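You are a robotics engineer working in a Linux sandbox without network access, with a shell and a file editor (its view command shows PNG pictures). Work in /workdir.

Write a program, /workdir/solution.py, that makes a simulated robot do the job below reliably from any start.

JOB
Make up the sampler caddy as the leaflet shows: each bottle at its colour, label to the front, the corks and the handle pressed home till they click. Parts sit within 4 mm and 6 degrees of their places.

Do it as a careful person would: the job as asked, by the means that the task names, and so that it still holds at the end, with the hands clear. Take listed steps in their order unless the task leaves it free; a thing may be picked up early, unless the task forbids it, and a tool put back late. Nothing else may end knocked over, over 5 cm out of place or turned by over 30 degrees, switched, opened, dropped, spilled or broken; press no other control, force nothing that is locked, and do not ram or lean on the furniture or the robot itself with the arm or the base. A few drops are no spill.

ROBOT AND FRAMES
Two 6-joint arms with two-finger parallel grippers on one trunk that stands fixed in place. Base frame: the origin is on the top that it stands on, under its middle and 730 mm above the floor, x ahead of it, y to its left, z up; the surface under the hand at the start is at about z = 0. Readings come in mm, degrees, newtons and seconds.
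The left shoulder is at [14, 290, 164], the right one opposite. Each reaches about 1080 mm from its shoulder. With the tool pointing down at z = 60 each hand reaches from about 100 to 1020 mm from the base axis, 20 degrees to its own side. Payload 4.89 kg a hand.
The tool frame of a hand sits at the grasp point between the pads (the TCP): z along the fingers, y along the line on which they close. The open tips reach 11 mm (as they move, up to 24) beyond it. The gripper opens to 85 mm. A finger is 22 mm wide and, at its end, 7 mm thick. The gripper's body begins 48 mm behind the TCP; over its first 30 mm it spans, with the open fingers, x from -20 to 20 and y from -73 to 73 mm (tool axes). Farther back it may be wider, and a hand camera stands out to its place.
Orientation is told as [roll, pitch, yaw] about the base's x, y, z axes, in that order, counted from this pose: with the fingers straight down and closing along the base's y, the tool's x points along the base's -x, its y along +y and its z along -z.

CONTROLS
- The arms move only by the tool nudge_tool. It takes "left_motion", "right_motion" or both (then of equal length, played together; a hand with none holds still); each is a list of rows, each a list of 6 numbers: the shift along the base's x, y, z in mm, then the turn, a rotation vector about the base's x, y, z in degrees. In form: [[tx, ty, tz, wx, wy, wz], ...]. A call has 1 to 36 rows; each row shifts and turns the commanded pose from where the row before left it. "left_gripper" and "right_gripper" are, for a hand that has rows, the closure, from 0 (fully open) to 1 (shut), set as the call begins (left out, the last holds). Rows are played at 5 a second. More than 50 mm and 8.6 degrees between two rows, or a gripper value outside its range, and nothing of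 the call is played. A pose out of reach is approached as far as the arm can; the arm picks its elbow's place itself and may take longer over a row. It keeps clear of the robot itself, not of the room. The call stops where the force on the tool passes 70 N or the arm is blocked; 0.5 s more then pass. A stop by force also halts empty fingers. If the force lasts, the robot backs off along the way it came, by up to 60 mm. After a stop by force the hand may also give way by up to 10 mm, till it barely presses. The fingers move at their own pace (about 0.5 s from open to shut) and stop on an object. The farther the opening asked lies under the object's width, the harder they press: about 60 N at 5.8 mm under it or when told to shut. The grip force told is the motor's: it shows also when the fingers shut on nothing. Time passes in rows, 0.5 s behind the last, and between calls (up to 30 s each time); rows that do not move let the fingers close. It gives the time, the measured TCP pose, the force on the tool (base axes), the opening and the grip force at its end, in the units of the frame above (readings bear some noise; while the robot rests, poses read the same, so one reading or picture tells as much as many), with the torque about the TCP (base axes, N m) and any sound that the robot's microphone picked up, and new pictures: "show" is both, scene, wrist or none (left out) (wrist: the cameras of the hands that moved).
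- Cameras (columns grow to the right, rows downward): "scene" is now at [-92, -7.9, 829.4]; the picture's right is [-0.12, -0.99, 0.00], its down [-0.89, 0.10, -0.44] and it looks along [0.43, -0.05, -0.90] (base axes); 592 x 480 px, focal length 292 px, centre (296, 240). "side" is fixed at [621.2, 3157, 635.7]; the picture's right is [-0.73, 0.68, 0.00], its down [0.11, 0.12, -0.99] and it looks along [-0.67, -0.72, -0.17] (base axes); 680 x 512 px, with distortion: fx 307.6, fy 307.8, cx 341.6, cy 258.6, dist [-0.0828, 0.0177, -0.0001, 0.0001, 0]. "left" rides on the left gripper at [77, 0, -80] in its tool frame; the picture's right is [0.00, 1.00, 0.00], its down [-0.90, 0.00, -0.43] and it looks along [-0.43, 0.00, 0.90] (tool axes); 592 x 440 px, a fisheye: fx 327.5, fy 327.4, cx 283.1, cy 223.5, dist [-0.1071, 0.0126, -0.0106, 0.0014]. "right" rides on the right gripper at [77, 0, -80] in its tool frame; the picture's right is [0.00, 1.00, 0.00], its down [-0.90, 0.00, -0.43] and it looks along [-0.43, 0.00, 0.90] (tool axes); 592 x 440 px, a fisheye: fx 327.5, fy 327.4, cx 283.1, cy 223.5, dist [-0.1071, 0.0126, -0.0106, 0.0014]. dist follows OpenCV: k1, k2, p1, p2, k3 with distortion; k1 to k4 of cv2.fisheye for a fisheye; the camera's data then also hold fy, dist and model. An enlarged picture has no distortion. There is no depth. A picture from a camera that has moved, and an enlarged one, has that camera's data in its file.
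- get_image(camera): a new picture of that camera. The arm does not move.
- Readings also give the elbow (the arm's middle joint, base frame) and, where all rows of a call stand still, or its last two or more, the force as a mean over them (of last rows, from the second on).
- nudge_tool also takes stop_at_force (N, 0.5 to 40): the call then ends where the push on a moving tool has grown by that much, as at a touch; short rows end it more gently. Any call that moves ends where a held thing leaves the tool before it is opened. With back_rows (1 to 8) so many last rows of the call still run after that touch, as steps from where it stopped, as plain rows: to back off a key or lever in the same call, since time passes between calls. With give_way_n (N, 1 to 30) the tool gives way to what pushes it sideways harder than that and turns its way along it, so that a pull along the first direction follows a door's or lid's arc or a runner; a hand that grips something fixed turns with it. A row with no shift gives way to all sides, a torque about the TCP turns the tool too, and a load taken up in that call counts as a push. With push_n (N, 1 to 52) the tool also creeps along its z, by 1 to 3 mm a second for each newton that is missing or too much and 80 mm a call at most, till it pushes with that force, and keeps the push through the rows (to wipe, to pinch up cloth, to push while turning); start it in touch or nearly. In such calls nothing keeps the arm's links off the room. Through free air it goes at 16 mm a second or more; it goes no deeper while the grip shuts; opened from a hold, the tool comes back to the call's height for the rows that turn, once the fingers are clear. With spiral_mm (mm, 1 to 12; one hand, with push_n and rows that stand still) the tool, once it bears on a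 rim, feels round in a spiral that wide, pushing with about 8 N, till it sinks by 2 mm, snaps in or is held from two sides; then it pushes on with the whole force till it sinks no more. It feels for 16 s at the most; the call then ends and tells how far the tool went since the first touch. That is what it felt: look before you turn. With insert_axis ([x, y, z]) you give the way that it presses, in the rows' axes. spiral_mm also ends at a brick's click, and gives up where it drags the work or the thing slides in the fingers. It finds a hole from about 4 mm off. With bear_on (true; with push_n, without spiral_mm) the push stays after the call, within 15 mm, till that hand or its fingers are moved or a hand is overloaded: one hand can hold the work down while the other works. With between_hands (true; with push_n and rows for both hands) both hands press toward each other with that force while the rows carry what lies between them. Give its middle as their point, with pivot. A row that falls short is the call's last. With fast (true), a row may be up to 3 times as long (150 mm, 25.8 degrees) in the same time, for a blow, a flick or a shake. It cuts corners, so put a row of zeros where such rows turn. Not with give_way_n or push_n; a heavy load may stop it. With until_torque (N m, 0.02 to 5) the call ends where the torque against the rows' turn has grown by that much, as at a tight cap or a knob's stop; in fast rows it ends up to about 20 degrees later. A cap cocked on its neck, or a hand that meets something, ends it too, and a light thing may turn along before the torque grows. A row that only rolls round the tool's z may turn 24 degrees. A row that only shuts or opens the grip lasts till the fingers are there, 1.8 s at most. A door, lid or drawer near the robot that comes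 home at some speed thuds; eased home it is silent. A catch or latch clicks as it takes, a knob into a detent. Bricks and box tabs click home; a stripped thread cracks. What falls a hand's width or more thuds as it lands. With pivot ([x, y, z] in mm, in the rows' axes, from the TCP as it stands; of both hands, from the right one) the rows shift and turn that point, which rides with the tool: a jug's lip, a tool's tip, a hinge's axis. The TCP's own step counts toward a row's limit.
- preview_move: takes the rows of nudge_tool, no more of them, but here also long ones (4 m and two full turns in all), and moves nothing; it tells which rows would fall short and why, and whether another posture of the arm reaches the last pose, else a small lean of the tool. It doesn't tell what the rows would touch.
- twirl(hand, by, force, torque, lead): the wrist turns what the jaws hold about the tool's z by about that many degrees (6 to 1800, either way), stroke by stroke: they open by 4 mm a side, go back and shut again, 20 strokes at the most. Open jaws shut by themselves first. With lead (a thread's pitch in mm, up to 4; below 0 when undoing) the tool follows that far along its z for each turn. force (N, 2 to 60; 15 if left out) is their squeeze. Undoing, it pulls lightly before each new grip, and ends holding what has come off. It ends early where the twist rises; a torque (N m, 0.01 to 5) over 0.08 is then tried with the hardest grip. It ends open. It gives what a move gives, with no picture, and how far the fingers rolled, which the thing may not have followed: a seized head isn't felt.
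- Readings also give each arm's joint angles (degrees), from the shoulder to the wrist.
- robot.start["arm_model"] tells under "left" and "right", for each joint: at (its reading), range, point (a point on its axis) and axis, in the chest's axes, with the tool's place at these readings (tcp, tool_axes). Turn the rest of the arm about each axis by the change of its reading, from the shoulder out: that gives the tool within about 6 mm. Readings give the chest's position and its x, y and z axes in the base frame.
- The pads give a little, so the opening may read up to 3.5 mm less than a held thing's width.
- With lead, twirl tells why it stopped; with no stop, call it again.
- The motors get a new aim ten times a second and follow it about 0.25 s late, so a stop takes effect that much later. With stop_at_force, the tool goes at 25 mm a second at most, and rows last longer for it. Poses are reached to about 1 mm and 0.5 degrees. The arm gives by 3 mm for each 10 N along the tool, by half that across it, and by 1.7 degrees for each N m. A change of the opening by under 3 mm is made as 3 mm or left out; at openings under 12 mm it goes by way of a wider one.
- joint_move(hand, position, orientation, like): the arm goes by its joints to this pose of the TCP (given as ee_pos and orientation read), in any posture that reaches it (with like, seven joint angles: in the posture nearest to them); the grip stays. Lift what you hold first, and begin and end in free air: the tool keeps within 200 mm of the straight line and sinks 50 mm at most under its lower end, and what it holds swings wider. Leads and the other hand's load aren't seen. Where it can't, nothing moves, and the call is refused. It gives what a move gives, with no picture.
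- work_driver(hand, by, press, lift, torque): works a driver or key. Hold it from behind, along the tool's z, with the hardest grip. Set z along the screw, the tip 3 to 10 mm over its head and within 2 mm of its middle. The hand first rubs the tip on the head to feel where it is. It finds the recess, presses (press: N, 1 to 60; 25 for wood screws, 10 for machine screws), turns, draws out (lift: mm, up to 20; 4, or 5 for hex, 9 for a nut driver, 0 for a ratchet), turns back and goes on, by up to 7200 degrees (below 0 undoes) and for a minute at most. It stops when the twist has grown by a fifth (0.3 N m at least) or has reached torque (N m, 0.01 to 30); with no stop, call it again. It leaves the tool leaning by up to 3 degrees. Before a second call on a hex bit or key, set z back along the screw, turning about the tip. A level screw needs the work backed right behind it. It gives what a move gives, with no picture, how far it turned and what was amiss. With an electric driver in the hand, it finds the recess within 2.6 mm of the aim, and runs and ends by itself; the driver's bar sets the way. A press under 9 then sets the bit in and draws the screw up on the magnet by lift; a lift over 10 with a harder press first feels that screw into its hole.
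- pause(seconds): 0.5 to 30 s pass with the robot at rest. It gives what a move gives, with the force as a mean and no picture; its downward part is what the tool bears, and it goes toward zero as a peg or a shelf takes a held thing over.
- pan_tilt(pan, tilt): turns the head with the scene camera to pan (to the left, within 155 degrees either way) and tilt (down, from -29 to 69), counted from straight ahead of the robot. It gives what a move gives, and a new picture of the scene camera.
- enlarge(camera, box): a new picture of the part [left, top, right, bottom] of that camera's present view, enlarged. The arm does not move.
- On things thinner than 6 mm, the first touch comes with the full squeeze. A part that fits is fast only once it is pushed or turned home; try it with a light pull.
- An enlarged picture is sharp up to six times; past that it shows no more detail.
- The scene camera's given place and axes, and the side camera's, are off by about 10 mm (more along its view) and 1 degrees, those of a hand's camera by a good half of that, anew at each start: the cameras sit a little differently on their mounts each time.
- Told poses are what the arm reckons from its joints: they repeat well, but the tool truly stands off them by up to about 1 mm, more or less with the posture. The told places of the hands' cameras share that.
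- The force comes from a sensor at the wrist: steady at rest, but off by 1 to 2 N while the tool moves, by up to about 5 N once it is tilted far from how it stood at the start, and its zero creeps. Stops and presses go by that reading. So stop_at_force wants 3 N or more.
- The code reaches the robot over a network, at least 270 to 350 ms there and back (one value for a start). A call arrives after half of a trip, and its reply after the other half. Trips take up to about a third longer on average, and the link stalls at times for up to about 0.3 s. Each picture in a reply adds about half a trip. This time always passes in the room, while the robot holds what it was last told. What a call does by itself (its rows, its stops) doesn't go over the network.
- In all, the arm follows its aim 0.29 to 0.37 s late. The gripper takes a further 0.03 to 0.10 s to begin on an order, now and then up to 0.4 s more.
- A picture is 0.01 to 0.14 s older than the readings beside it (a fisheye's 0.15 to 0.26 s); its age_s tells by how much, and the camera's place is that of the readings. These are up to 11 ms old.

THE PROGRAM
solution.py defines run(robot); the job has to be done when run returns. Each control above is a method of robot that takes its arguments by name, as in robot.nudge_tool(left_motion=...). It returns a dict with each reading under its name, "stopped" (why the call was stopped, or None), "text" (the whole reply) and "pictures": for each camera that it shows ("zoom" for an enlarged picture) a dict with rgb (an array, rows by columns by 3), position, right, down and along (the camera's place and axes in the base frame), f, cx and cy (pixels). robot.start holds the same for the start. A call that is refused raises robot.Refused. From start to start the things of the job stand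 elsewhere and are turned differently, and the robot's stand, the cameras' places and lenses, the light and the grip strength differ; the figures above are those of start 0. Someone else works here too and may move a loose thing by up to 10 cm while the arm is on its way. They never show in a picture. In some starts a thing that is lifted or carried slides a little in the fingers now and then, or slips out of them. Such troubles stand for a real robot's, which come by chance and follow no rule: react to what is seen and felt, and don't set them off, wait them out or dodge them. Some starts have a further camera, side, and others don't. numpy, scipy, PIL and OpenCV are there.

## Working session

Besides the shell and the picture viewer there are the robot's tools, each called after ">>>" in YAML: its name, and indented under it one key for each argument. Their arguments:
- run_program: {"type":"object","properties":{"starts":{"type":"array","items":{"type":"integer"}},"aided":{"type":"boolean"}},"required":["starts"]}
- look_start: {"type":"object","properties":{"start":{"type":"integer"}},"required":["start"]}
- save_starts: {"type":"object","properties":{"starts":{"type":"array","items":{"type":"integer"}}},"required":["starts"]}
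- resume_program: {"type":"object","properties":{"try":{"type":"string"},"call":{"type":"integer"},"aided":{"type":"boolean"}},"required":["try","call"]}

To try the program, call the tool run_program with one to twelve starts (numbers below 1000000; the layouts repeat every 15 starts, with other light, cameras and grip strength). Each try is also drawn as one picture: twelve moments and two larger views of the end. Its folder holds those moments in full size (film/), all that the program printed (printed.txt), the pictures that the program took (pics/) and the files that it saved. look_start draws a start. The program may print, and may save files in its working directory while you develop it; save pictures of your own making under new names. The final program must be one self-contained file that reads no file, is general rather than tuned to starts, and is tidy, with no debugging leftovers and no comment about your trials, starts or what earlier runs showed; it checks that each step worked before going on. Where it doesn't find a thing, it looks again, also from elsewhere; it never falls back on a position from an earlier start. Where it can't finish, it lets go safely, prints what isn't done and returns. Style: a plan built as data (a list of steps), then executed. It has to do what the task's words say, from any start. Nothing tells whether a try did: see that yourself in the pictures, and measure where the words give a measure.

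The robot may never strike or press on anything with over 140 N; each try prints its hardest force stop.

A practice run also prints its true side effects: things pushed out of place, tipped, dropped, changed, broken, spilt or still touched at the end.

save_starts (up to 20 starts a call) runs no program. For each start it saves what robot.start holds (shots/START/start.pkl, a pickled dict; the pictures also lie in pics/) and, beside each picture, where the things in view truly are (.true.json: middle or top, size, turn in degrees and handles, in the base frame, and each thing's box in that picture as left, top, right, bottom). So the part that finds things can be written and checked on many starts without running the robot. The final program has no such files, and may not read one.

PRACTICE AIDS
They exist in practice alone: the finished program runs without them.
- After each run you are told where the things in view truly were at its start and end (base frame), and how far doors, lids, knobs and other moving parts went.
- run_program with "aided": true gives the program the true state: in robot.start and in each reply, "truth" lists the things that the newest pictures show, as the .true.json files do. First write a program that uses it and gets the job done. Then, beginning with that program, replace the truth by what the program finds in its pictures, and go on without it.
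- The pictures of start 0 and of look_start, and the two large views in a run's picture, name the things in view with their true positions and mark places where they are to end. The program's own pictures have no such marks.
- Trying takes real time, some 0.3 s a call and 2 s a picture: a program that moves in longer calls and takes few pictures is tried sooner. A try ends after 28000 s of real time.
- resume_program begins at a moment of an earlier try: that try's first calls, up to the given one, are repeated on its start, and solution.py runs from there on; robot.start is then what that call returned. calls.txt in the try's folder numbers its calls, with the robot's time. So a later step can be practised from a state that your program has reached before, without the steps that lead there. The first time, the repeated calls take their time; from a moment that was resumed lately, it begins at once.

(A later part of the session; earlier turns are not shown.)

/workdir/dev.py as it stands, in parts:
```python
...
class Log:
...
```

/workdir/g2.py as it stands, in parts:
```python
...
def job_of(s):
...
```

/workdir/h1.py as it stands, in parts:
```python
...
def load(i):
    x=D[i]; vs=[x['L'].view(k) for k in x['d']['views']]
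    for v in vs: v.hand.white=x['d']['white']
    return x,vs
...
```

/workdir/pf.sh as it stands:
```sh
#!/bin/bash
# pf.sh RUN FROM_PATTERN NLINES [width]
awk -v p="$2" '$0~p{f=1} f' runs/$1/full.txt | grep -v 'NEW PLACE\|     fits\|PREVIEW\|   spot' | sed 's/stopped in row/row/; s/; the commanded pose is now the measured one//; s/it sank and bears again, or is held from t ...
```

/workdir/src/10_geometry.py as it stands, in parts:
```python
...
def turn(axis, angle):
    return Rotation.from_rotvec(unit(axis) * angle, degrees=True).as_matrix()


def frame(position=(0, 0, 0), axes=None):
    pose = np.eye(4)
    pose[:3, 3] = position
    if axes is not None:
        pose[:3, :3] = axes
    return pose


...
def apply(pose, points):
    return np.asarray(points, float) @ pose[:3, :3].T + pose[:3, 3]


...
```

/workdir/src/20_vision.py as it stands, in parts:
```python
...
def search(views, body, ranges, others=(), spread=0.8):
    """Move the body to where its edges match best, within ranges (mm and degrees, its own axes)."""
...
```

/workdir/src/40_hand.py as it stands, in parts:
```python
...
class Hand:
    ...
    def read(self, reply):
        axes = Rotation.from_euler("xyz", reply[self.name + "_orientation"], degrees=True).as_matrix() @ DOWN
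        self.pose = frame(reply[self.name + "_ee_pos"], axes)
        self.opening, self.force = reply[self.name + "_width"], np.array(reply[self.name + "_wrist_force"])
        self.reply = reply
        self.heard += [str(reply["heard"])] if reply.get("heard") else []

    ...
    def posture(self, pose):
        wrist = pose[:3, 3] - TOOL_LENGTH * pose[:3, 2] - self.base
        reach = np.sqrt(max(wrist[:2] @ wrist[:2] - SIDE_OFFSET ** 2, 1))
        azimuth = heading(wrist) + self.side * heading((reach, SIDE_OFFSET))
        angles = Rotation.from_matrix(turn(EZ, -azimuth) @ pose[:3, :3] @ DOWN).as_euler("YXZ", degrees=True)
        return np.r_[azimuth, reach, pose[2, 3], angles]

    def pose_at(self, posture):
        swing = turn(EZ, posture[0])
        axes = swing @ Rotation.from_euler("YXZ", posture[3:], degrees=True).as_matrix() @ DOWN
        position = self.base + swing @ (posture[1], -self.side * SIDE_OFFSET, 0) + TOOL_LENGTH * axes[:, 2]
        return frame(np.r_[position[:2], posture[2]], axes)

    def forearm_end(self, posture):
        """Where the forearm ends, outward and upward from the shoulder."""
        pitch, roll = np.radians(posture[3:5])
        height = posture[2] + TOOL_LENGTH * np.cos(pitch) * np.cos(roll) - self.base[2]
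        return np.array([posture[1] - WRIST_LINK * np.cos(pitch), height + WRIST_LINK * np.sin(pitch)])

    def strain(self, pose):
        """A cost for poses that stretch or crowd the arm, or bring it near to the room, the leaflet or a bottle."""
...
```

View /workdir/tmp/a.png

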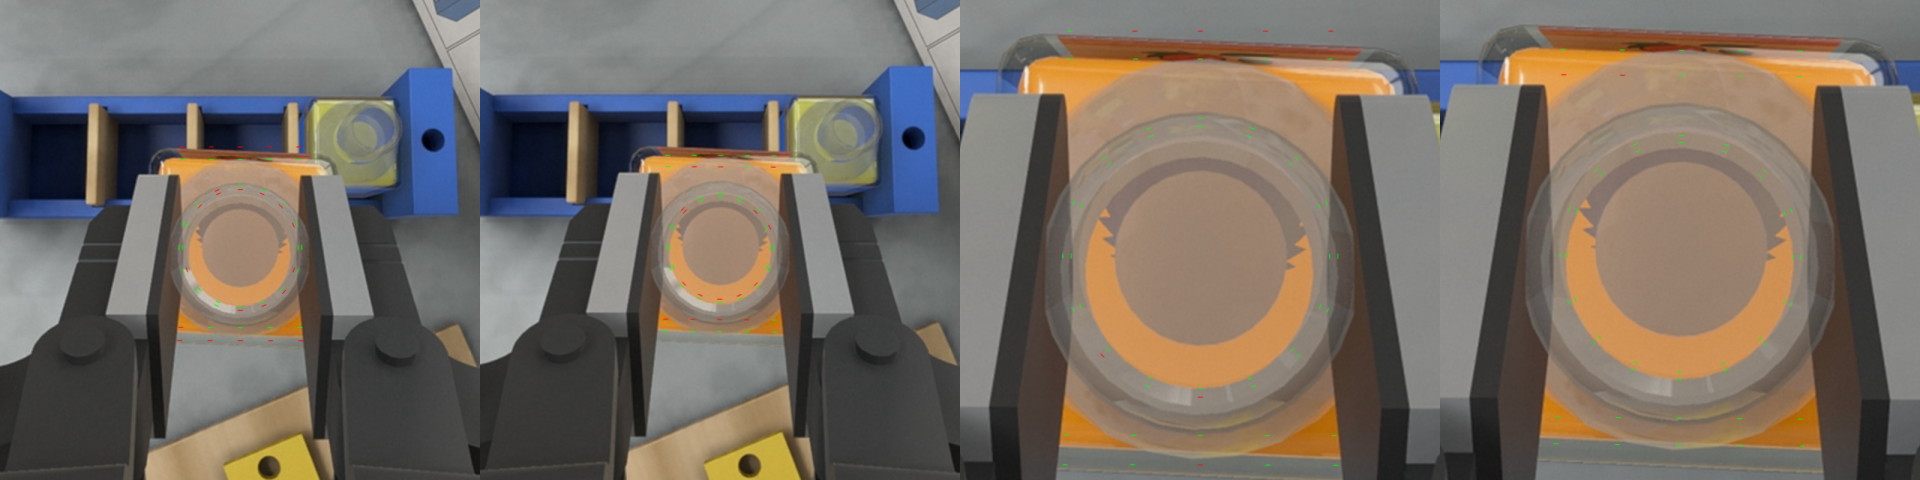

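```bash
cd /workdir && ./pf.sh 015_start46 'FUMBLE' 400 135 | grep -v 'track caddy\|cannot get' | head -60; echo; ./pf.sh 015_start51 'FUMBLE' 400 135 | grep -v 'track caddy\|cannot get' | head -24
```

```text
FUMBLE divider
fit the divider at 0 mm: fumbled
 [385] v39 inspect divider q=0.86 [ 182.99 -272.54 2.81] vt [0.4 1.01 0.47] yaw -89.2 tilt 90
choose divider 15.25 left 48.0 lean 46 45 [200. -40. 58.]
 [408] v40 rest divider q=1.00 [ 184.06 -273.1 2.8 ] moved [ 1.2 -0.16 -0.01 -0. 0. 0.09] vt [1.45 0.41 0.47] yaw -89.1 tilt 90
 grasp error [-0.69 -0.61 0.15 -0. -0.29 -0.05] 47.6 60.2 [ 1.7 0.6 -2.7]
fit the divider at 0 mm: the divider has to be set down and taken afresh
 set down divider [200. 80. 0.] [np.float64(0.4), np.float64(0.4), np.float64(0.4)]
 [425] left at [179.6 80.5 219. ] off [-0.08 -0.51 -0.43 0.07 -0.11 -0.03] f [-0.1 -0.9 -1.6] w 47.6 {'the right upper arm leant on som
 [432] v41 held divider q=0.76 [203.87 80.74 33.6 ] moved [ 1.61 0.54 3.31 0.59 -3.48 0.41] vt [-7.84 0.85 -5.45] yaw -1.7 tilt 38 SLID
 down at [-0. -0.12 -7.86 0.15 0.13 0.16] [-0.3 -0.9 -1.8]
 [516] v49 inspect divider q=0.70 [226.32 79.39 3.16] vt [0.32 0.97 0.47] yaw 41.5 tilt 90
choose divider 15.01 left 48.0 lean 44 45 [200. -40. 0.]
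 [538] v50 rest divider q=1.00 [226.18 80.01 3.15] moved [ 0.28 0.52 -0.01 -0. -0. 0.08] vt [0.18 1.54 0.46] yaw 41.7 tilt 90
 grasp error [-0.58 0.11 -0.02 0.21 -0.12 0.02] 47.6 60.8 [-0.8 -0.3 -1.6]
fit the divider at 0 mm: the divider has to be set down and taken afresh
 set down divider [200. 80. 0.] [np.float64(0.4), np.float64(0.4), np.float64(0.4)]
 [565] v51 held divider q=0.68 [200.09 79.62 36.25] moved [ 0.29 -0.05 0.29 -0.03 0.1 -0.12] vt [-0.82 0.54 -0.75] yaw 1.2 tilt 0
 down at [-0.12 0.04 -0.52 0.15 0.08 -0.28] [ 0.2 -0.6 -1. ]
 [646] v59 inspect divider q=0.93 [199.98 79.58 -0.55] vt [-1.02 0.58 -0.55] yaw -0.6 tilt 0
choose divider 0.3 left 5.0 lean 0 0 [372.66 -26.02 7.76]
 [658] v60 rest divider q=0.92 [200.38 80.13 -0.54] moved [-0.39 -0.56 0.01 0. 0. -0.66] vt [-0.62 1.13 -0.54] yaw -1.3 tilt 0
 grasp error [ 0.72 -0.35 0.69 -0. -0. 0.11] 4.8 58.2 [-1.4 2.2 4.8]
FUMBLE divider
fit the divider at 0 mm: fumbled
 [746] v68 inspect divider q=0.98 [197.97 96.56 23.74] vt [-0.72 -0.86 -0.34] yaw -0.7 tilt 79
choose divider 13.4 left 5.0 lean 65 35 [372.75 -26.04 65.76]
 [769] v69 rest divider q=0.94 [198.21 96.29 23.73] moved [ 0.25 -0.27 -0. 0. 0. -0.01] vt [-0.48 -1.13 -0.35] yaw -0.7 tilt 79
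 grasp error [-0.1 0.21 -0.23 -0.14 -0.23 -0.25] 4.8 57.8 [ 1.3 1.6 -6. ]
 [783] v70 held divider q=0.64 [372.44 -25.79 172.07] moved [-0.23 -0.13 -0.23 0.06 0.14 0.12] vt [-0.67 1.02 2.07] yaw -0.6 tilt 179
 [792] v71 held divider q=0.98 [373.62 -26.49 48.19] moved [ 6.67 0.18 9.73 -0.28 -0.04 0.25] vt [-0.61 0.74 -9.81] yaw -0.7 tilt 179
 depth 25.5 [ 0.6 -0.8 -0.4]
 [801] v72 held divider q=1.00 [372.34 -26.42 33.75] moved [-0.13 -0.18 -0.19 -0.2 -0.04 0.12] vt [-0.7 0.85 -9.25] yaw -0.7 tilt 179 S
 [822] left at [388.2 -13.9 68.7] off [ 0.7 1.4 35.2 0.13 -0.15 0.8 ] f [ 2.3 -5.2 7.5] w 4.8 {'the left tool went since the first touc
 SPIRAL -9.4 [ 2.3 -5.2 7.5]
 [827] v73 held divider q=0.86 [364.3 -28.67 178.08] moved [ 1.25 0.11 -4.08 0.66 -10.82 -0.38] vt [-2.06 -0.58 -3.46] yaw -0.4 tilt 17
 [836] v74 held divider q=0.90 [371.49 -27.52 59.28] moved [-0.09 -0.05 -0.01 -0.41 -0.14 0.61] vt [-1.86 -0.13 -4.73] yaw -0.7 tilt 16
 depth 28.8 [-0.7 -0.7 -0.6]
 [842] v75 held divider q=0.85 [370.66 -26.47 36.83] moved [ 0.05 0.02 -0.03 0.07 0.02 -0.16] vt [-1.35 -0.36 -4.17] yaw -0.6 tilt 169
 [860] left at [386.7 -18.6 103.9] off [-3. 2.5 1. -0.88 -0.08 -0.98] f [-3.1 3.3 6.6] w 4.8 {'the left tool went since the first touch
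 SPIRAL 27.7 [-3.1 3.3 6.6]
 depth after 27.8 [-0.7 0.9 0.7]
 [866] v76 held divider q=0.66 [370.82 -26.26 171.87] moved [-0.5 -0.09 -0.15 0.05 1.18 0.04] vt [-1.58 -0.54 -4.13] yaw 0.3 tilt 168
 [874] v77 held divider q=0.89 [374.34 -27.37 59.58] moved [-0.05 -0.02 0.08 -0.19 -0.19 0.26] vt [-1.72 -1.02 -4.42] yaw -0.8 tilt 169
 depth 28.4 [ 0.3 -0.5 0.4]
 [880] v78 held divider q=0.90 [373.23 -26.01 36.3 ] moved [ 0.14 0.06 0.04 0.03 -0.06 -0.08] vt [-1.76 -0.94 -4.69] yaw -0.8 tilt 169
 [898] left at [385. -21.4 100.7] off [ 1.8 5.9 3.4 0.14 0.11 -0.48] f [ 0.2 -2.6 5. ] w 5.2 {'the left tool went since the first touch
 SPIRAL 24.9 [ 0.2 -2.6 5. ]
 depth after 23.8 [-0.5 0.2 -1. ]
fit the divider at 0 mm: the divider does not go in
 set down divider [200. 80. 0.] [np.float64(0.0), np.float64(0.0), np.float64(0.0)]
 [920] v79 held divider q=0.82 [199.52 80. 35.74] moved [ 0.31 0.2 -0.18 0.15 0.19 -0.33] vt [ 1.45 1.14 -5.15] yaw -0.5 tilt 166
 down at [ 0.29 -0.49 -0.54 -0.17 -0.51 0.14] [ 0.4 -0.1 -1.5]
 [998] v87 inspect divider q=0.85 [188.7 83.15 2.67] vt [-1.33 -0.86 0.31] yaw 12.0 tilt 90
choose divider 15.35 left 48.0 lean 46 45 [200. -80. 58.]
 [1023] v88 rest divider q=1.00 [189.39 82.43 2.66] moved [-0.83 -0.47 -0.01 -0. -0. 0.12] vt [-0.7 -1.58 0.31] yaw 12.1 tilt 90
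 grasp error [-0.04 0.6 0.34 0.04 0.17 -0.15] 47.6 60.6 [ 0.3 1.2 -3.3]
fit the divider at 0 mm: the divider has to be set down and taken afresh
 set down divider [200. 80. 0.] [np.float64(0.4), np.float64(0.4), np.float64(0.4)]
 [1047] v89 held divider q=1.00 [199.24 80.53 33.51] moved [ 2.07 -0.19 1.3 -0.53 0.39 0.29] vt [-1.63 1.1 -0.49] yaw 0.1 tilt 1 SLIDE 

FUMBLE divider
fit the divider at 47 mm: fumbled
 [272] v28 inspect divider q=0.96 [ 477.03 -248.15 23.7 ] vt [1.7 1.38 0.43] yaw 0.1 tilt 100
choose divider 21.14 left 5.0 lean 16 65 [160. -80. 0.]
 [293] v29 rest divider q=0.98 [ 476.81 -248.64 23.71] moved [-0.26 0.36 0.01 -0. -0. -0.28] vt [1.44 1.03 0.44] yaw -0.1 tilt 100
 grasp error [-0.43 0.6 -0.42 -0.1 0.1 -0.31] 4.8 50.3 [0.1 0.2 0.9]
fit the divider at 47 mm: the divider has to be set down and taken afresh
 set down divider [160. -80. 0.] [np.float64(3.3), np.float64(3.3), np.float64(3.3)]
 [316] v30 held divider q=0.92 [157.13 -75.45 36.27] moved [-3.02 -0.53 1.75 -0.39 8.8 0.34] vt [-0.65 1.76 -1.06] yaw -0.8 tilt 180
 down at [ 0.27 -0.47 2.04 -0.08 -0.06 -0.27] [0.4 0.3 1.1]
 [384] v38 inspect divider q=0.82 [163.92 -85.41 -0.95] 
choose divider 0.69 left 5.0 lean 0 0 [255.74 -24.17 7.99]
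 [398] v39 rest divider q=0.98 [163.79 -85.53 -0.94] moved [ 0.18 0.04 0.01 0. 0.01 -0.65] 
 grasp error [ 0.03 -0.12 0.09 -0.21 -0.2 0.08] 4.8 50.1 [-0.4 0.4 1.3]
FUMBLE divider
fit the divider at 47 mm: fumbled
 [491] v47 inspect divider q=0.59 [117.89 -2.73 23.78] vt [ 1.55 -0.76 0.01] yaw 0.4 tilt 90
 [514] v50 inspect divider q=0.46 [ 264.59 -282.1 36.9 ] vt [ -85.48 -198.37 0.2 ] yaw -29.5 tilt 0
 [533] v53 inspect divider q=0.40 [ 292.3 -264.59 24.83] vt [ -28.57 -184.91 14.5 ] yaw 59.7 tilt 0
 [631] v63 inspect divider q=0.50 [288.74 534.72 25.24] vt [149.08 550.41 26.5 ] yaw 75.1 tilt 90
 [653] v66 inspect divider q=0.64 [250.24 517.7 46.16] vt [146.83 549.69 29.59] yaw 75.1 tilt 90
choose divider 35.36 right 5.0 lean 21 5 [320. 80. 24.]
mount [-6.28 1.19 -4.04 -0.5 -0.43 0.17] [0.9 0.97 0.92 0.86]
 [708] v71 rest divider q=0.51 [250. 516.05 46.16] moved [ 1.4 -0.65 0. 0. 0. 0.27] vt [146.57 548.17 29.59] yaw 75.4 tilt 90
```

```bash
cd /workdir && grep -h 'leant' runs/015_*/full.txt | sed 's/.*{//' | cut -c1-200 | uniq | head -4; cat > t2.py <<'EOF'
import re,glob,numpy as np
T,F=[],[]
for f in sorted(glob.glob('runs/015_*/full.txt')):
    L=open(f).read().split('\n')
    for a,b in zip(L,L[1:]):
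        m=re.search(r'inspect (.*) q=([\d.]+).*vs truth \[(.*?)\]',b)
        if m:
            e=np.linalg.norm([float(x) for x in m[3].split()]); s=re.search(r'spot .*? (0\.\d+)',a)
            (T if e<5 else F).append('%s %s/%s'%(m[1][:3],m[2],s[1][:4] if s else '-'))
print('true',T); print('false',F)
EOF
python3 t2.py; grep -h "robot's body" runs/015_*/full.txt | cut -c1-330 | sed 's/row [0-9, ]*(/(/' | head -2; python3 - <<'EOF'
import pickle
s=pickle.load(open('/workdir/shots/0/start.pkl','rb')); m=s['arm_model']['right']
for k in m: print(k,m[k])
EOF
```

```text
'the right upper arm leant on something, up to 4 N': ''}
'the left forearm leant on something, up to 75 N': '', 'hardest press of base, trunk or arm so far': '55 N', 'stops so far': 1}
'the left forearm leant on something, up to 75 N': '', 'hardest press of base, trunk or arm so far': '73 N', 'stops so far': 2}
'the left forearm leant on something, up to 77 N': '', 'hardest press of base, trunk or arm so far': '73 N', 'stops so far': 3}
true ['div 0.86/0.47', 'div 0.70/0.41', 'div 0.93/0.56', 'div 0.98/0.52', 'div 0.85/0.52', 'div 0.90/0.53', 'div 0.86/0.47', 'div 0.96/0.43', 'div 0.59/0.22', 'div 0.66/0.32', 'div 0.93/0.47', 'div 0.85/0.45', 'div 0.67/0.35', 'div 0.80/0.43', 'lem 1.23/0.43', 'lem 1.10/0.38', 'div 0.93/0.50']
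false ['div 0.46/0.16', 'div 0.40/0.07', 'div 0.50/0.20', 'div 0.64/0.25']
   PREVIEW left hand would fall short: (row 32: the arm would meet the robot's body; short by 4.0 mm and 0.0 degrees; no clear posture reaches the last pose from here; it does with the tool turned by [-12.0, 5.0, -7.0] degrees about the base axes)
   PREVIEW left hand would fall short: (row 25: the arm would meet the robot's body; short by 4.0 mm and 2.0 degrees; no clear posture reaches the last pose from here; it does with the tool turned by [-9.0, -5.0, -11.0] degrees about the base axes)
at [-14.59, 4.4, 0.0, 81.71, 86.19, 90.08, -14.55]
range [[-170.0, 170.0], [-95.0, 112.0], [0.0, 0.0], [2.0, 164.0], [-66.0, 273.0], [-170.0, 170.0], [-175.0, 175.0]]
point [[60.0, -420.0, 0.0], [94.8, -286.4, 0.0], [94.8, -286.4, 0.0], [93.3, -421.4, 423.8], [471.8, -519.9, 450.3], [503.8, -397.0, 450.3], [600.7, -422.4, 350.5]]
axis [[0.0, 0.0, 1.0], [0.2518, 0.9678, 0.0], [0.0, 0.0, 0.0], [0.2518, 0.9678, 0.0], [-0.2518, -0.9678, 0.0], [-0.9678, 0.2518, -0.0012], [0.0008, -0.0016, -1.0]]
slides [False, False, False, False, False, False, False]
tcp [600.8, -422.6, 208.4]
tool_axes [[-1.0, 0.0006, -0.0008], [0.0006, 1.0, -0.0016], [0.0008, -0.0016, -1.0]]
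```

```bash
cd /workdir && cat > t3.py <<'EOF'
from g2 import *
L=Log('015_start53'); j=job_of(8); h=j.hands[0]; m=j.robot.start['arm_model']['left']
for c in L.log['calls']:
    if c['stopped'] and 'blocked' in c['stopped']:
        h.read(c); q=c['left_joint angles']; T=np.eye(4); pts=[]
        for k in range(7):
            pts.append(apply(T,m['point'][k])+(0,0,164)); T=T@frame(m['point'][k])@frame((0,0,0),turn(m['axis'][k],q[k]-m['at'][k]))@frame(-np.array(m['point'][k]))
        print(h.posture(h.pose),h.pose[:3,3],'elbow',pts[3].round(),'F',pts[4].round(),'W1',pts[5].round())
j=job_of(0)
for h in j.hands:
    p=h.pose_at(np.array([-45.*h.side,150,1030,-90,45*h.side,0])); print(p.round(2),h.posture(p),np.linalg.norm(h.forearm_end(h.posture(p))),h.strain(p))
EOF
python3 t3.py
```

```text
[ -63.81  399.29  178.8   -43.61   54.61 -138.93] [335.5   3.  178.8] elbow [120. 281. 561.] F [198. 124. 211.] W1 [ 84.  68. 211.]
[-60.75 278.15 204.9  -61.73  27.68  13.89] [269.1   2.2 204.9] elbow [ 94. 345. 581.] F [166. 215. 218.] W1 [ 56. 153. 218.]
[-47.96 409.22 196.   -58.57 -37.37 -21.31] [ 235.1 -193.8  196. ] elbow [167. 290. 554.] F [294. 150. 211.] W1 [199.  65. 211.]
[[  -0.      0.      1.    313.31]
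 [   0.      1.     -0.    219.18]
 [  -1.      0.     -0.   1030.  ]
 [   0.      0.      0.      1.  ]] [ -45.  150. 1030.  -90.   45.    0.] 780.5485250770768 0.0
[[  -0.     -0.      1.    313.31]
 [  -0.      1.      0.   -219.18]
 [  -1.     -0.     -0.   1030.  ]
 [   0.      0.      0.      1.  ]] [  45.  150. 1030.  -90.  -45.   -0.] 780.5485250770768 0.026779001341079092
```

```bash
cd /workdir && ls && wc -l src/*.py && cat src/10_geometry.py src/40_hand.py
```

```text
__pycache__
build.py
c1.py
c2.py
c3.py
dev.py
devhooks.py
dr.py
e1.py
e2.py
e3.py
ed.py
f1.py
f2.py
f3.py
f4.py
f5.py
g1.py
g2.py
g3.py
h1.py
h2.py
h3.py
h4.py
h5.py
h6.py
h7.py
kit.py
l1.py
m1.py
m10.py
m11.py
m12.py
m2.py
m3.py
m4.py
m5.py
m6.py
m7.py
m8.py
m9.py
mont.py
old
pf.sh
pics
plot.py
pr.sh
runs
shots
solution.py
src
start0
sv.py
t.py
t1.py
t2.py
t3.py
tmp
x_drop.py
x_fumble.py
x_quiet.py
  180 src/10_geometry.py
  233 src/20_vision.py
  215 src/30_parts.py
  244 src/40_hand.py
  167 src/50_find.py
   89 src/52_hunt.py
  329 src/55_scene.py
  363 src/60_job.py
 1820 total
import contextlib
import itertools
from dataclasses import dataclass

import cv2
import numpy as np
from scipy.spatial.transform import Rotation

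# ---------------------------------------------------------------- geometry (mm, degrees)

EX, EY, EZ = np.eye(3)
DOWN = np.diag([-1.0, 1.0, -1.0])


def unit(v):
    v = np.asarray(v, float)
    return v / np.maximum(np.linalg.norm(v, axis=-1, keepdims=True), 1e-9)


def wrap(angle, period=360.0):
    return (angle + period / 2) % period - period / 2


def turn(axis, angle):
    return Rotation.from_rotvec(unit(axis) * angle, degrees=True).as_matrix()


def frame(position=(0, 0, 0), axes=None):
    pose = np.eye(4)
    pose[:3, 3] = position
    if axes is not None:
        pose[:3, :3] = axes
    return pose


def upright(x, y, z, yaw=0.0):
    return frame((x, y, z), turn(EZ, yaw))


def on_table(pose):
    return upright(*pose[:2, 3], 0, heading(pose[:3, 0]))


def twist(step):
    return frame(step[:3], Rotation.from_rotvec(step[3:], degrees=True).as_matrix())


def untwist(pose):
    return np.r_[pose[:3, 3], Rotation.from_matrix(pose[:3, :3]).as_rotvec(degrees=True)]


def inverse(pose):
    return frame(-pose[:3, :3].T @ pose[:3, 3], pose[:3, :3].T)


def apply(pose, points):
    return np.asarray(points, float) @ pose[:3, :3].T + pose[:3, 3]


def shifted(pose, offset):
    return frame(pose[:3, 3] + offset, pose[:3, :3])


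def heading(vector):
    return np.degrees(np.arctan2(vector[1], vector[0]))


def angle_between(a, b):
    return np.degrees(np.arccos(np.clip(unit(a) @ unit(b), -1, 1)))


def pointing_down(yaw, pitch=0.0):
    """Tool axes; at yaw 0 the hand camera is on the robot's side, at pitch 25 it looks straight down."""
    return turn(EZ, yaw) @ turn(EY, pitch) @ DOWN


class Shape:
    """A part as short pieces of visible edge, and the solids that hide edges."""

    def __init__(self, spacing, shortest=np.inf, fringe=0.4):
        self.spacing, self.shortest, self.fringe = spacing, shortest, fringe
        self.points, self.spans = np.zeros((0, 3)), np.zeros((0, 3))
        self.radii, self.facing, self.corners = np.zeros(0), np.zeros((0, 3)), np.zeros((0, 3))
        self.boxes, self.rods = [], []

    def pieces(self, length):
        return max(int(round(length / self.spacing)), 1 + 2 * (length > 2 * self.shortest))

    def add(self, points, spans, radius=0.0, facing=(0, 0, 0), corner=(0, 0, 0)):
        self.points = np.vstack([self.points, points])
        self.spans = np.vstack([self.spans, np.broadcast_to(spans, points.shape)])
        self.facing = np.vstack([self.facing, np.broadcast_to(facing, points.shape)])
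        self.corners = np.vstack([self.corners, np.broadcast_to(corner, points.shape)])
        self.radii = np.r_[self.radii, np.full(len(points), radius)]

    def line(self, a, b, **options):
        a, b = np.array(a, float), np.array(b, float)
        n = self.pieces(np.linalg.norm(b - a))
        self.add(a + np.outer((np.arange(n) + 0.5) / n, b - a), (b - a) / n * 0.4, **options)

    def path(self, corners, closed=False, **options):
        for a, b in zip(corners, corners[1:] + (corners[:1] if closed else [])):
            self.line(a, b, **options)

    def ring(self, centre, radius, axis=EZ, count=20):
        u = unit(np.cross(axis, EY if abs(axis[1]) < 0.9 else EX))
        v = np.cross(axis, u)
        a = np.arange(count)[:, None] * 2 * np.pi / count
        self.add(np.add(centre, radius * (np.cos(a) * u + np.sin(a) * v)),
                 (np.cos(a) * v - np.sin(a) * u) * radius * 0.1)

    def rod(self, a, b, radius, solid=True):
        """A cylinder: its two outlines follow the eye."""
        self.line(a, b, radius=radius)
        self.line(a, b, radius=-radius)
        if solid:
            self.rods.append((np.array(a, float), np.array(b, float), radius))

    def solid(self, a, b):
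        self.boxes.append((np.minimum(a, b).astype(float), np.maximum(a, b).astype(float)))

    def box(self, low, high, radius, above=-np.inf):
        """The rounded edges of a box, but for those that lie wholly under a height."""
        middle, half = np.add(low, high) / 2, np.subtract(high, low) / 2 - radius
        for k, signs in itertools.product(range(3), itertools.product((-1, 1), repeat=2)):
            corner, along = np.insert(signs, k, 0), np.eye(3)[k] * half
            if middle[2] + corner[2] * half[2] > above:
                self.line(middle + corner * half - along, middle + corner * half + along,
                          radius=radius, corner=unit(corner))

    def outline(self, eye):
        """The edge points as seen from eye; those of round things lie where the line of sight grazes them."""
        side = unit(np.cross(self.spans, self.points - eye))
        lean = (side * self.corners).sum(1, keepdims=True)
        rounded = np.where(np.abs(lean) > 0.7, side * np.sign(lean), self.corners)
        return self.points + np.where(self.corners.any(1, keepdims=True), rounded, side) * self.radii[:, None]

    def hides(self, eye, points, margin=-0.35):
        """Which points lie behind this shape's solids, grown by margin."""
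        rays = points - eye
        rays = np.where(np.abs(rays) < 1e-9, 1e-9, rays)
        hidden = np.zeros(len(points), bool)
        for low, high in self.boxes:
            a, b = (low - margin - eye) / rays, (high + margin - eye) / rays
            enter, leave = np.minimum(a, b).max(1), np.maximum(a, b).min(1)
            hidden |= (enter < leave) & (enter < 1) & (leave > 0)
        for start, end, radius in self.rods:
            axis, length = unit(end - start), np.linalg.norm(end - start)
            along, height = rays @ axis + 1e-9, (eye - start) @ axis
            across, offset = rays - np.outer(along, axis), eye - start - height * axis
            square = (across ** 2).sum(1) + 1e-9
            middle = -(across @ offset) / square
            gap = middle ** 2 - (offset @ offset - (radius + margin) ** 2) / square
            half = np.sqrt(np.maximum(gap, 0))
            a, b = (-margin - height) / along, (length + margin - height) / along
            enter = np.maximum(middle - half, np.minimum(a, b))
            leave = np.minimum(middle + half, np.maximum(a, b))
            hidden |= (gap > 0) & (enter < leave) & (enter < 1) & (leave > 0)
        return hidden

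    def distance(self, points):
        """How far each point is from this shape's boxes."""
        gaps = [np.linalg.norm(np.maximum(0, np.maximum(low - points, points - high)), axis=1)
                for low, high in self.boxes]
        return np.min(gaps, axis=0)


class Body:
    """Anything with a pose; that of a held part counts from its hand's tool frame. Fits turn it about pivot."""

    def __init__(self, shape=None, pose=None):
        self.shape, self.hand, self.pivot = shape, None, np.eye(4)
        self.sunk, self.blank = 0.0, False
        self.pose = np.eye(4) if pose is None else pose

    def step(self, by):
        self.pose = self.pose @ self.pivot @ twist(by) @ inverse(self.pivot)

    def away_from(self, pose):
        return untwist(inverse(pose @ self.pivot) @ self.pose @ self.pivot)


# ---------------------------------------------------------------- the arms

UPPER_ARM, FOREARM, SIDE_OFFSET, WRIST_LINK, TOOL_LENGTH = 425.0, 392.0, 134.0, 100.0, 242.0
FULL_SPAN, FULL_OPENING, CLEAR_HEIGHT, OVER_LEAFLET = 806.0, 85.0, 172.0, 280.0
SHOULDER_REACH, SHOULDER_WIDTH, UNDER_SHOULDER = 222.0, 72.0, 95.0
TO_LEAFLET, TO_WALL, TO_SIDE_WALL = 170.0, 300.0, 555.0
HAND_CORNERS = np.vstack([lattice((-11, 11), (-20, 20), (24,)), lattice((-45, 102), (-45, 45), (-60, -115))])


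class Fault(Exception):
    """Something went wrong that another try may mend."""


def between(a, b, share):
    axes = Rotation.from_rotvec(share * Rotation.from_matrix(b[:3, :3] @ a[:3, :3].T).as_rotvec()).as_matrix()
    return frame(a[:3, 3] + share * (b[:3, 3] - a[:3, 3]), axes @ a[:3, :3])


def row(a, b):
    return np.r_[b[:3, 3] - a[:3, 3], Rotation.from_matrix(b[:3, :3] @ a[:3, :3].T).as_rotvec(degrees=True)]


def apart(a, b):
    """Distance and angle between two poses."""
    step = row(a, b)
    return np.linalg.norm(step[:3]), np.linalg.norm(step[3:])


def paced(curve, step):
    """Poses along curve(0..1), one a row, that start and end gently."""
    shares = np.linspace(0, 1, 31)
    poses = [curve(share) for share in shares]
    lengths = np.r_[0, np.cumsum([np.max(np.divide(apart(a, b), (step, 7.5))) for a, b in zip(poses, poses[1:])])]
    if lengths[-1] < 1e-3:
        return []
    speeds = [0.4, 0.45, 0.15] if lengths[-1] < 1 else [0.3, 0.7] + [1] * int(lengths[-1] - 1) + [0.7, 0.35, 0.1, 0]
    if sum(speeds) < lengths[-1]:
        speeds.insert(2, 1)
    return [curve(np.interp(at, lengths, shares)) for at in np.cumsum(speeds) / sum(speeds) * lengths[-1]]


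def line(start, end, step):
    return paced(lambda share: between(start, end, share), step)


class Hand:
    """An arm with its gripper and camera. A posture is azimuth, reach, TCP height, pitch, roll and spin."""

    def __init__(self, robot, name):
        self.robot, self.name, self.side = robot, name, 1 if name == "left" else -1
        self.elbow_back, self.elbow_out, self.handicap = (120, 150, 0) if name == "left" else (15, 25, 6)
        self.base = np.add(robot.start["chest position"], robot.start["arm_model"][name]["point"][0])
        self.lens, self.mount = Lens(robot.start["pictures"][name]), Body()
        self.calibrated, self.white = False, np.zeros(2)
        self.heard, self.load, self.clearance = [], None, CLEAR_HEIGHT
        self.room, self.swing_limit = frame((300, 0, 0)), 10.0
        self.read(robot.start)
        self.aim = self.pose

    def read(self, reply):
        axes = Rotation.from_euler("xyz", reply[self.name + "_orientation"], degrees=True).as_matrix() @ DOWN
        self.pose = frame(reply[self.name + "_ee_pos"], axes)
        self.opening, self.force = reply[self.name + "_width"], np.array(reply[self.name + "_wrist_force"])
        self.reply = reply
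        self.heard += [str(reply["heard"])] if reply.get("heard") else []

    def heard_click(self):
        return any("snap" in sound or "click" in sound for sound in self.heard)

    def posture(self, pose):
        wrist = pose[:3, 3] - TOOL_LENGTH * pose[:3, 2] - self.base
        reach = np.sqrt(max(wrist[:2] @ wrist[:2] - SIDE_OFFSET ** 2, 1))
        azimuth = heading(wrist) + self.side * heading((reach, SIDE_OFFSET))
        angles = Rotation.from_matrix(turn(EZ, -azimuth) @ pose[:3, :3] @ DOWN).as_euler("YXZ", degrees=True)
        return np.r_[azimuth, reach, pose[2, 3], angles]

    def pose_at(self, posture):
        swing = turn(EZ, posture[0])
        axes = swing @ Rotation.from_euler("YXZ", posture[3:], degrees=True).as_matrix() @ DOWN
        position = self.base + swing @ (posture[1], -self.side * SIDE_OFFSET, 0) + TOOL_LENGTH * axes[:, 2]
        return frame(np.r_[position[:2], posture[2]], axes)

    def forearm_end(self, posture):
        """Where the forearm ends, outward and upward from the shoulder."""
        pitch, roll = np.radians(posture[3:5])
        height = posture[2] + TOOL_LENGTH * np.cos(pitch) * np.cos(roll) - self.base[2]
        return np.array([posture[1] - WRIST_LINK * np.cos(pitch), height + WRIST_LINK * np.sin(pitch)])

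    def strain(self, pose):
        """A cost for poses that stretch or crowd the arm, or bring it near to the room, the leaflet or a bottle."""
        posture = self.posture(pose)
        end = self.forearm_end(posture)
        span = np.linalg.norm(end)
        if not 170 < span < FULL_SPAN - 3 or abs(posture[5]) > 165 or abs(posture[4]) > 55 or abs(posture[0]) > 150:
            return np.inf
        bend = np.arccos((UPPER_ARM ** 2 + span ** 2 - FOREARM ** 2) / (2 * UPPER_ARM * span))
        slope = np.radians(heading(end)) + bend
        back = max(0, -UPPER_ARM * np.cos(slope))
        outward = -self.side * back * np.sin(np.radians(posture[0]))
        tool = (apply(pose, [(0, 0, -60), (0, 0, -150), (0, 0, -TOOL_LENGTH), (65, 0, -85)]) - self.base)
        tool = tool @ turn(EZ, posture[0]) + (0, self.side * SIDE_OFFSET, 0)
        upper_arm = np.array([np.cos(slope), 0, np.sin(slope)])
        gaps = np.linalg.norm(tool - np.outer(np.clip(tool @ upper_arm, 0, UPPER_ARM), upper_arm), axis=1)
        joints = [apply(pose, (0, 0, -TOOL_LENGTH - 50)), self.base + turn(EZ, posture[0]) @ (end[0], 0, end[1])]
        depth, leftward, height = apply(inverse(self.room), np.vstack([joints, apply(pose, HAND_CORNERS)])).T
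        excess = [(back - 120) / self.elbow_back, (outward - self.elbow_out) / 20, (span - 785) / 25,
                  (145 - gaps.min()) / 15, (abs(posture[5]) - 150) / 12, self.side * posture[0] - self.swing_limit,
                  (depth.max() - TO_WALL) / 7, (-leftward.min() - TO_SIDE_WALL) / 7,
                  (np.minimum(1.5 * (depth - TO_LEAFLET), OVER_LEAFLET) - height).max() / 20]
        return float(np.square(np.maximum(excess, 0)).sum())

    def keep_clear_of(self, points):
        """The shoulder juts out on the inner side: it may swing outward only till it nears one of these points."""
        offsets = (points[points[:, 2] > UNDER_SHOULDER] - self.base) @ (1, self.side * 1j, 0)
        offsets = offsets[np.abs(offsets) < SHOULDER_REACH]
        limits = np.angle(offsets) + np.arccos(np.minimum(SHOULDER_WIDTH / np.abs(offsets), 1))
        self.swing_limit = np.degrees(limits.min(initial=np.pi / 2))

    def leg(self, start, end):
        """A curve between two postures: a chord that neither nears the base nor leaves the arm's reach."""
        ends = [posture[1] * np.exp(1j * np.radians(posture[0])) for posture in (start, end)]

        def curve(share):
            posture, point = start + share * (end - start), ends[0] + share * (ends[1] - ends[0])
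            posture[:2] = np.angle(point, deg=True), max(abs(point), min(start[1], end[1]))
            outward, upward = self.forearm_end(posture)
            posture[1] -= max(0, outward - np.sqrt(max((FULL_SPAN - 3) ** 2 - upward ** 2, 0)))
            return self.pose_at(posture)
        return curve

    def safe_height(self, pose, load=None):
        """The TCP's height at which the hand, so turned, and its load (points, tool frame) pass over all parts."""
        if load is None:
            load = np.zeros((1, 3)) if self.load is None else apply(self.load.pose, self.load.shape.points)
        return self.clearance - (np.vstack([HAND_CORNERS, load]) @ pose[2, :3]).min()

    def route(self, start, target, load=None):
        """Poses, one a row: up, across and down."""
        distance, angle = apart(start, target)
        if distance < 25 and angle < 20:
            return line(start, target, 30) + [target]
        height = max(max(self.safe_height(pose, load), min(pose[2, 3], OVER_LEAFLET)) for pose in (start, target))
        first, last = self.posture(start), self.posture(target)
        stops = [first] + [np.r_[p[:2], max(p[2], height), p[3:]] for p in (first, last)] + [last]
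        return [pose for a, b in zip(stops, stops[1:]) for pose in paced(self.leg(a, b), 42)] + [target]

    def rows(self, poses):
        return {self.name + "_motion": [row(a, b).tolist() for a, b in zip([self.aim] + poses, poses)]}

    def reaches(self, poses):
        """Ask the robot whether it can follow these poses."""
        poses = [poses[k] for k in np.unique(np.linspace(0, len(poses) - 1, 36).round().astype(int))]
        try:
            text = self.robot.preview_move(**self.rows(poses))["text"]
            if "every row is in reach" not in text: print('   PREVIEW', text[:330].replace(chr(10), ' '))  # dev
            return "every row is in reach" in text
        except self.robot.Refused:
            return False

    def play(self, poses, opening=None, **options):
        """Drive the tool through poses, one a row. False if it did not get to the last."""
        if opening is not None:
            options[self.name + "_gripper"] = float(np.clip(1 - opening / FULL_OPENING, 0, 1))
        for first in range(0, len(poses), 36):
            chunk = poses[first:first + 36]
            self.read(self.robot.nudge_tool(**self.rows(chunk), **options))
            note_call(self, chunk, options)  # dev
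            distance, angle = apart(self.pose, chunk[-1])
            self.aim = self.pose if self.reply["stopped"] or distance > 1.3 or angle > 0.8 else chunk[-1]
            if self.reply["stopped"] or distance > 4:
                return False
        return True

    def fingers(self, opening):
        self.play([self.aim], opening)

    def move(self, target, step=30, opening=None):
        return self.play(line(self.aim, target, step) + [target], opening)

    def creep(self, stages, force):
        """Go through (pose, mm a row) stages. False if the tool met something on the way."""
        poses = [self.aim]
        for target, step in stages:
            start, count = poses[-1], int(np.ceil(np.max(np.divide(apart(poses[-1], target), (step, 2))) + 1e-6))
            poses += [between(start, target, (k + 1) / count) for k in range(count)]
        return self.play(poses[1:], stop_at_force=force)

    def push(self, force, rows, **options):
        """Bear down with this force. The arm gives under it, so its aim ends up below the tool."""
        self.play([self.aim] * rows, push_n=force, insert_axis=[0, 0, -1], **options)
        self.aim = shifted(self.pose, (0, 0, 0 if self.reply["stopped"] else -0.3 * max(self.force[2], 0)))

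    def settle(self, target):
        """Go to a pose close by as exactly as the arm can."""
        for _ in range(3):
            self.move(target)
            error = np.abs(row(self.pose, target))
            if error[:2].max() < 0.65 and error[2] < 1.5 and error[3:].max() < 0.45:
                return
            self.aim = self.pose

    def rise(self, distance):
        self.move(shifted(self.aim, (0, 0, max(distance, 0))), 10)

    def travel(self, target, opening=None, lift=0):
        """Go to a pose over the tops of the parts, after easing straight up by lift."""
        if opening is not None and opening > self.opening + 3 and self.aim[2, 3] < self.safe_height(self.aim) - 15:
            self.travel(shifted(self.aim, (0, 0, self.safe_height(self.aim) - self.aim[2, 3])))
        start = shifted(self.aim, (0, 0, lift))
        if not self.play(line(self.aim, start, 10)[:-3] + self.route(start, target), opening):
            raise Fault(f"the {self.name} hand did not get through: {self.reply['stopped']}")

    def travel_to_any(self, poses, opening=None, lift=0):
        """Go to the first of these poses that the robot says it can reach."""
        for pose in poses:
            if self.strain(pose) < np.inf and self.reaches(self.route(shifted(self.aim, (0, 0, lift)), pose)):
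                return self.travel(pose, opening, lift)
        raise Fault(f"the {self.name} hand cannot get there")

    def approach(self, target, opening=None, lift=0):
        """Travel to above a pose and feel the way down to it. False if something is in the way."""
        drop = max(0, self.safe_height(target) - target[2, 3])
        self.travel(shifted(target, (0, 0, drop)), opening, lift)
        return drop == 0 or self.creep([(target, 5), (target, 5)], 5)

    def look(self, points=None, margin=12):
        """A picture, enlarged round these points (base frame) if they leave room for that."""
        box = None
        if points is not None:
            pixels = self.lens.pixels(apply(inverse(self.pose @ CAMERA @ self.mount.pose), points))
            pixels = np.clip(pixels, 0, self.lens.size - 1)
            half = max(np.ptp(pixels, axis=0).max() / 2 + margin, 50)
            if half < 190:
                middle = np.clip((pixels.min(0) + pixels.max(0)) / 2, half, self.lens.size - 1 - half)
                box = [int(v) for v in np.r_[middle - half, middle + half]]
        if box is None:
            picture = self.robot.get_image(camera=self.name)
        else:
            picture = self.robot.enlarge(camera=self.name, box=box)
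        view = View(picture["pictures"]["zoom" if box else self.name], self)
        note_view(view, picture)  # dev
        return view
```

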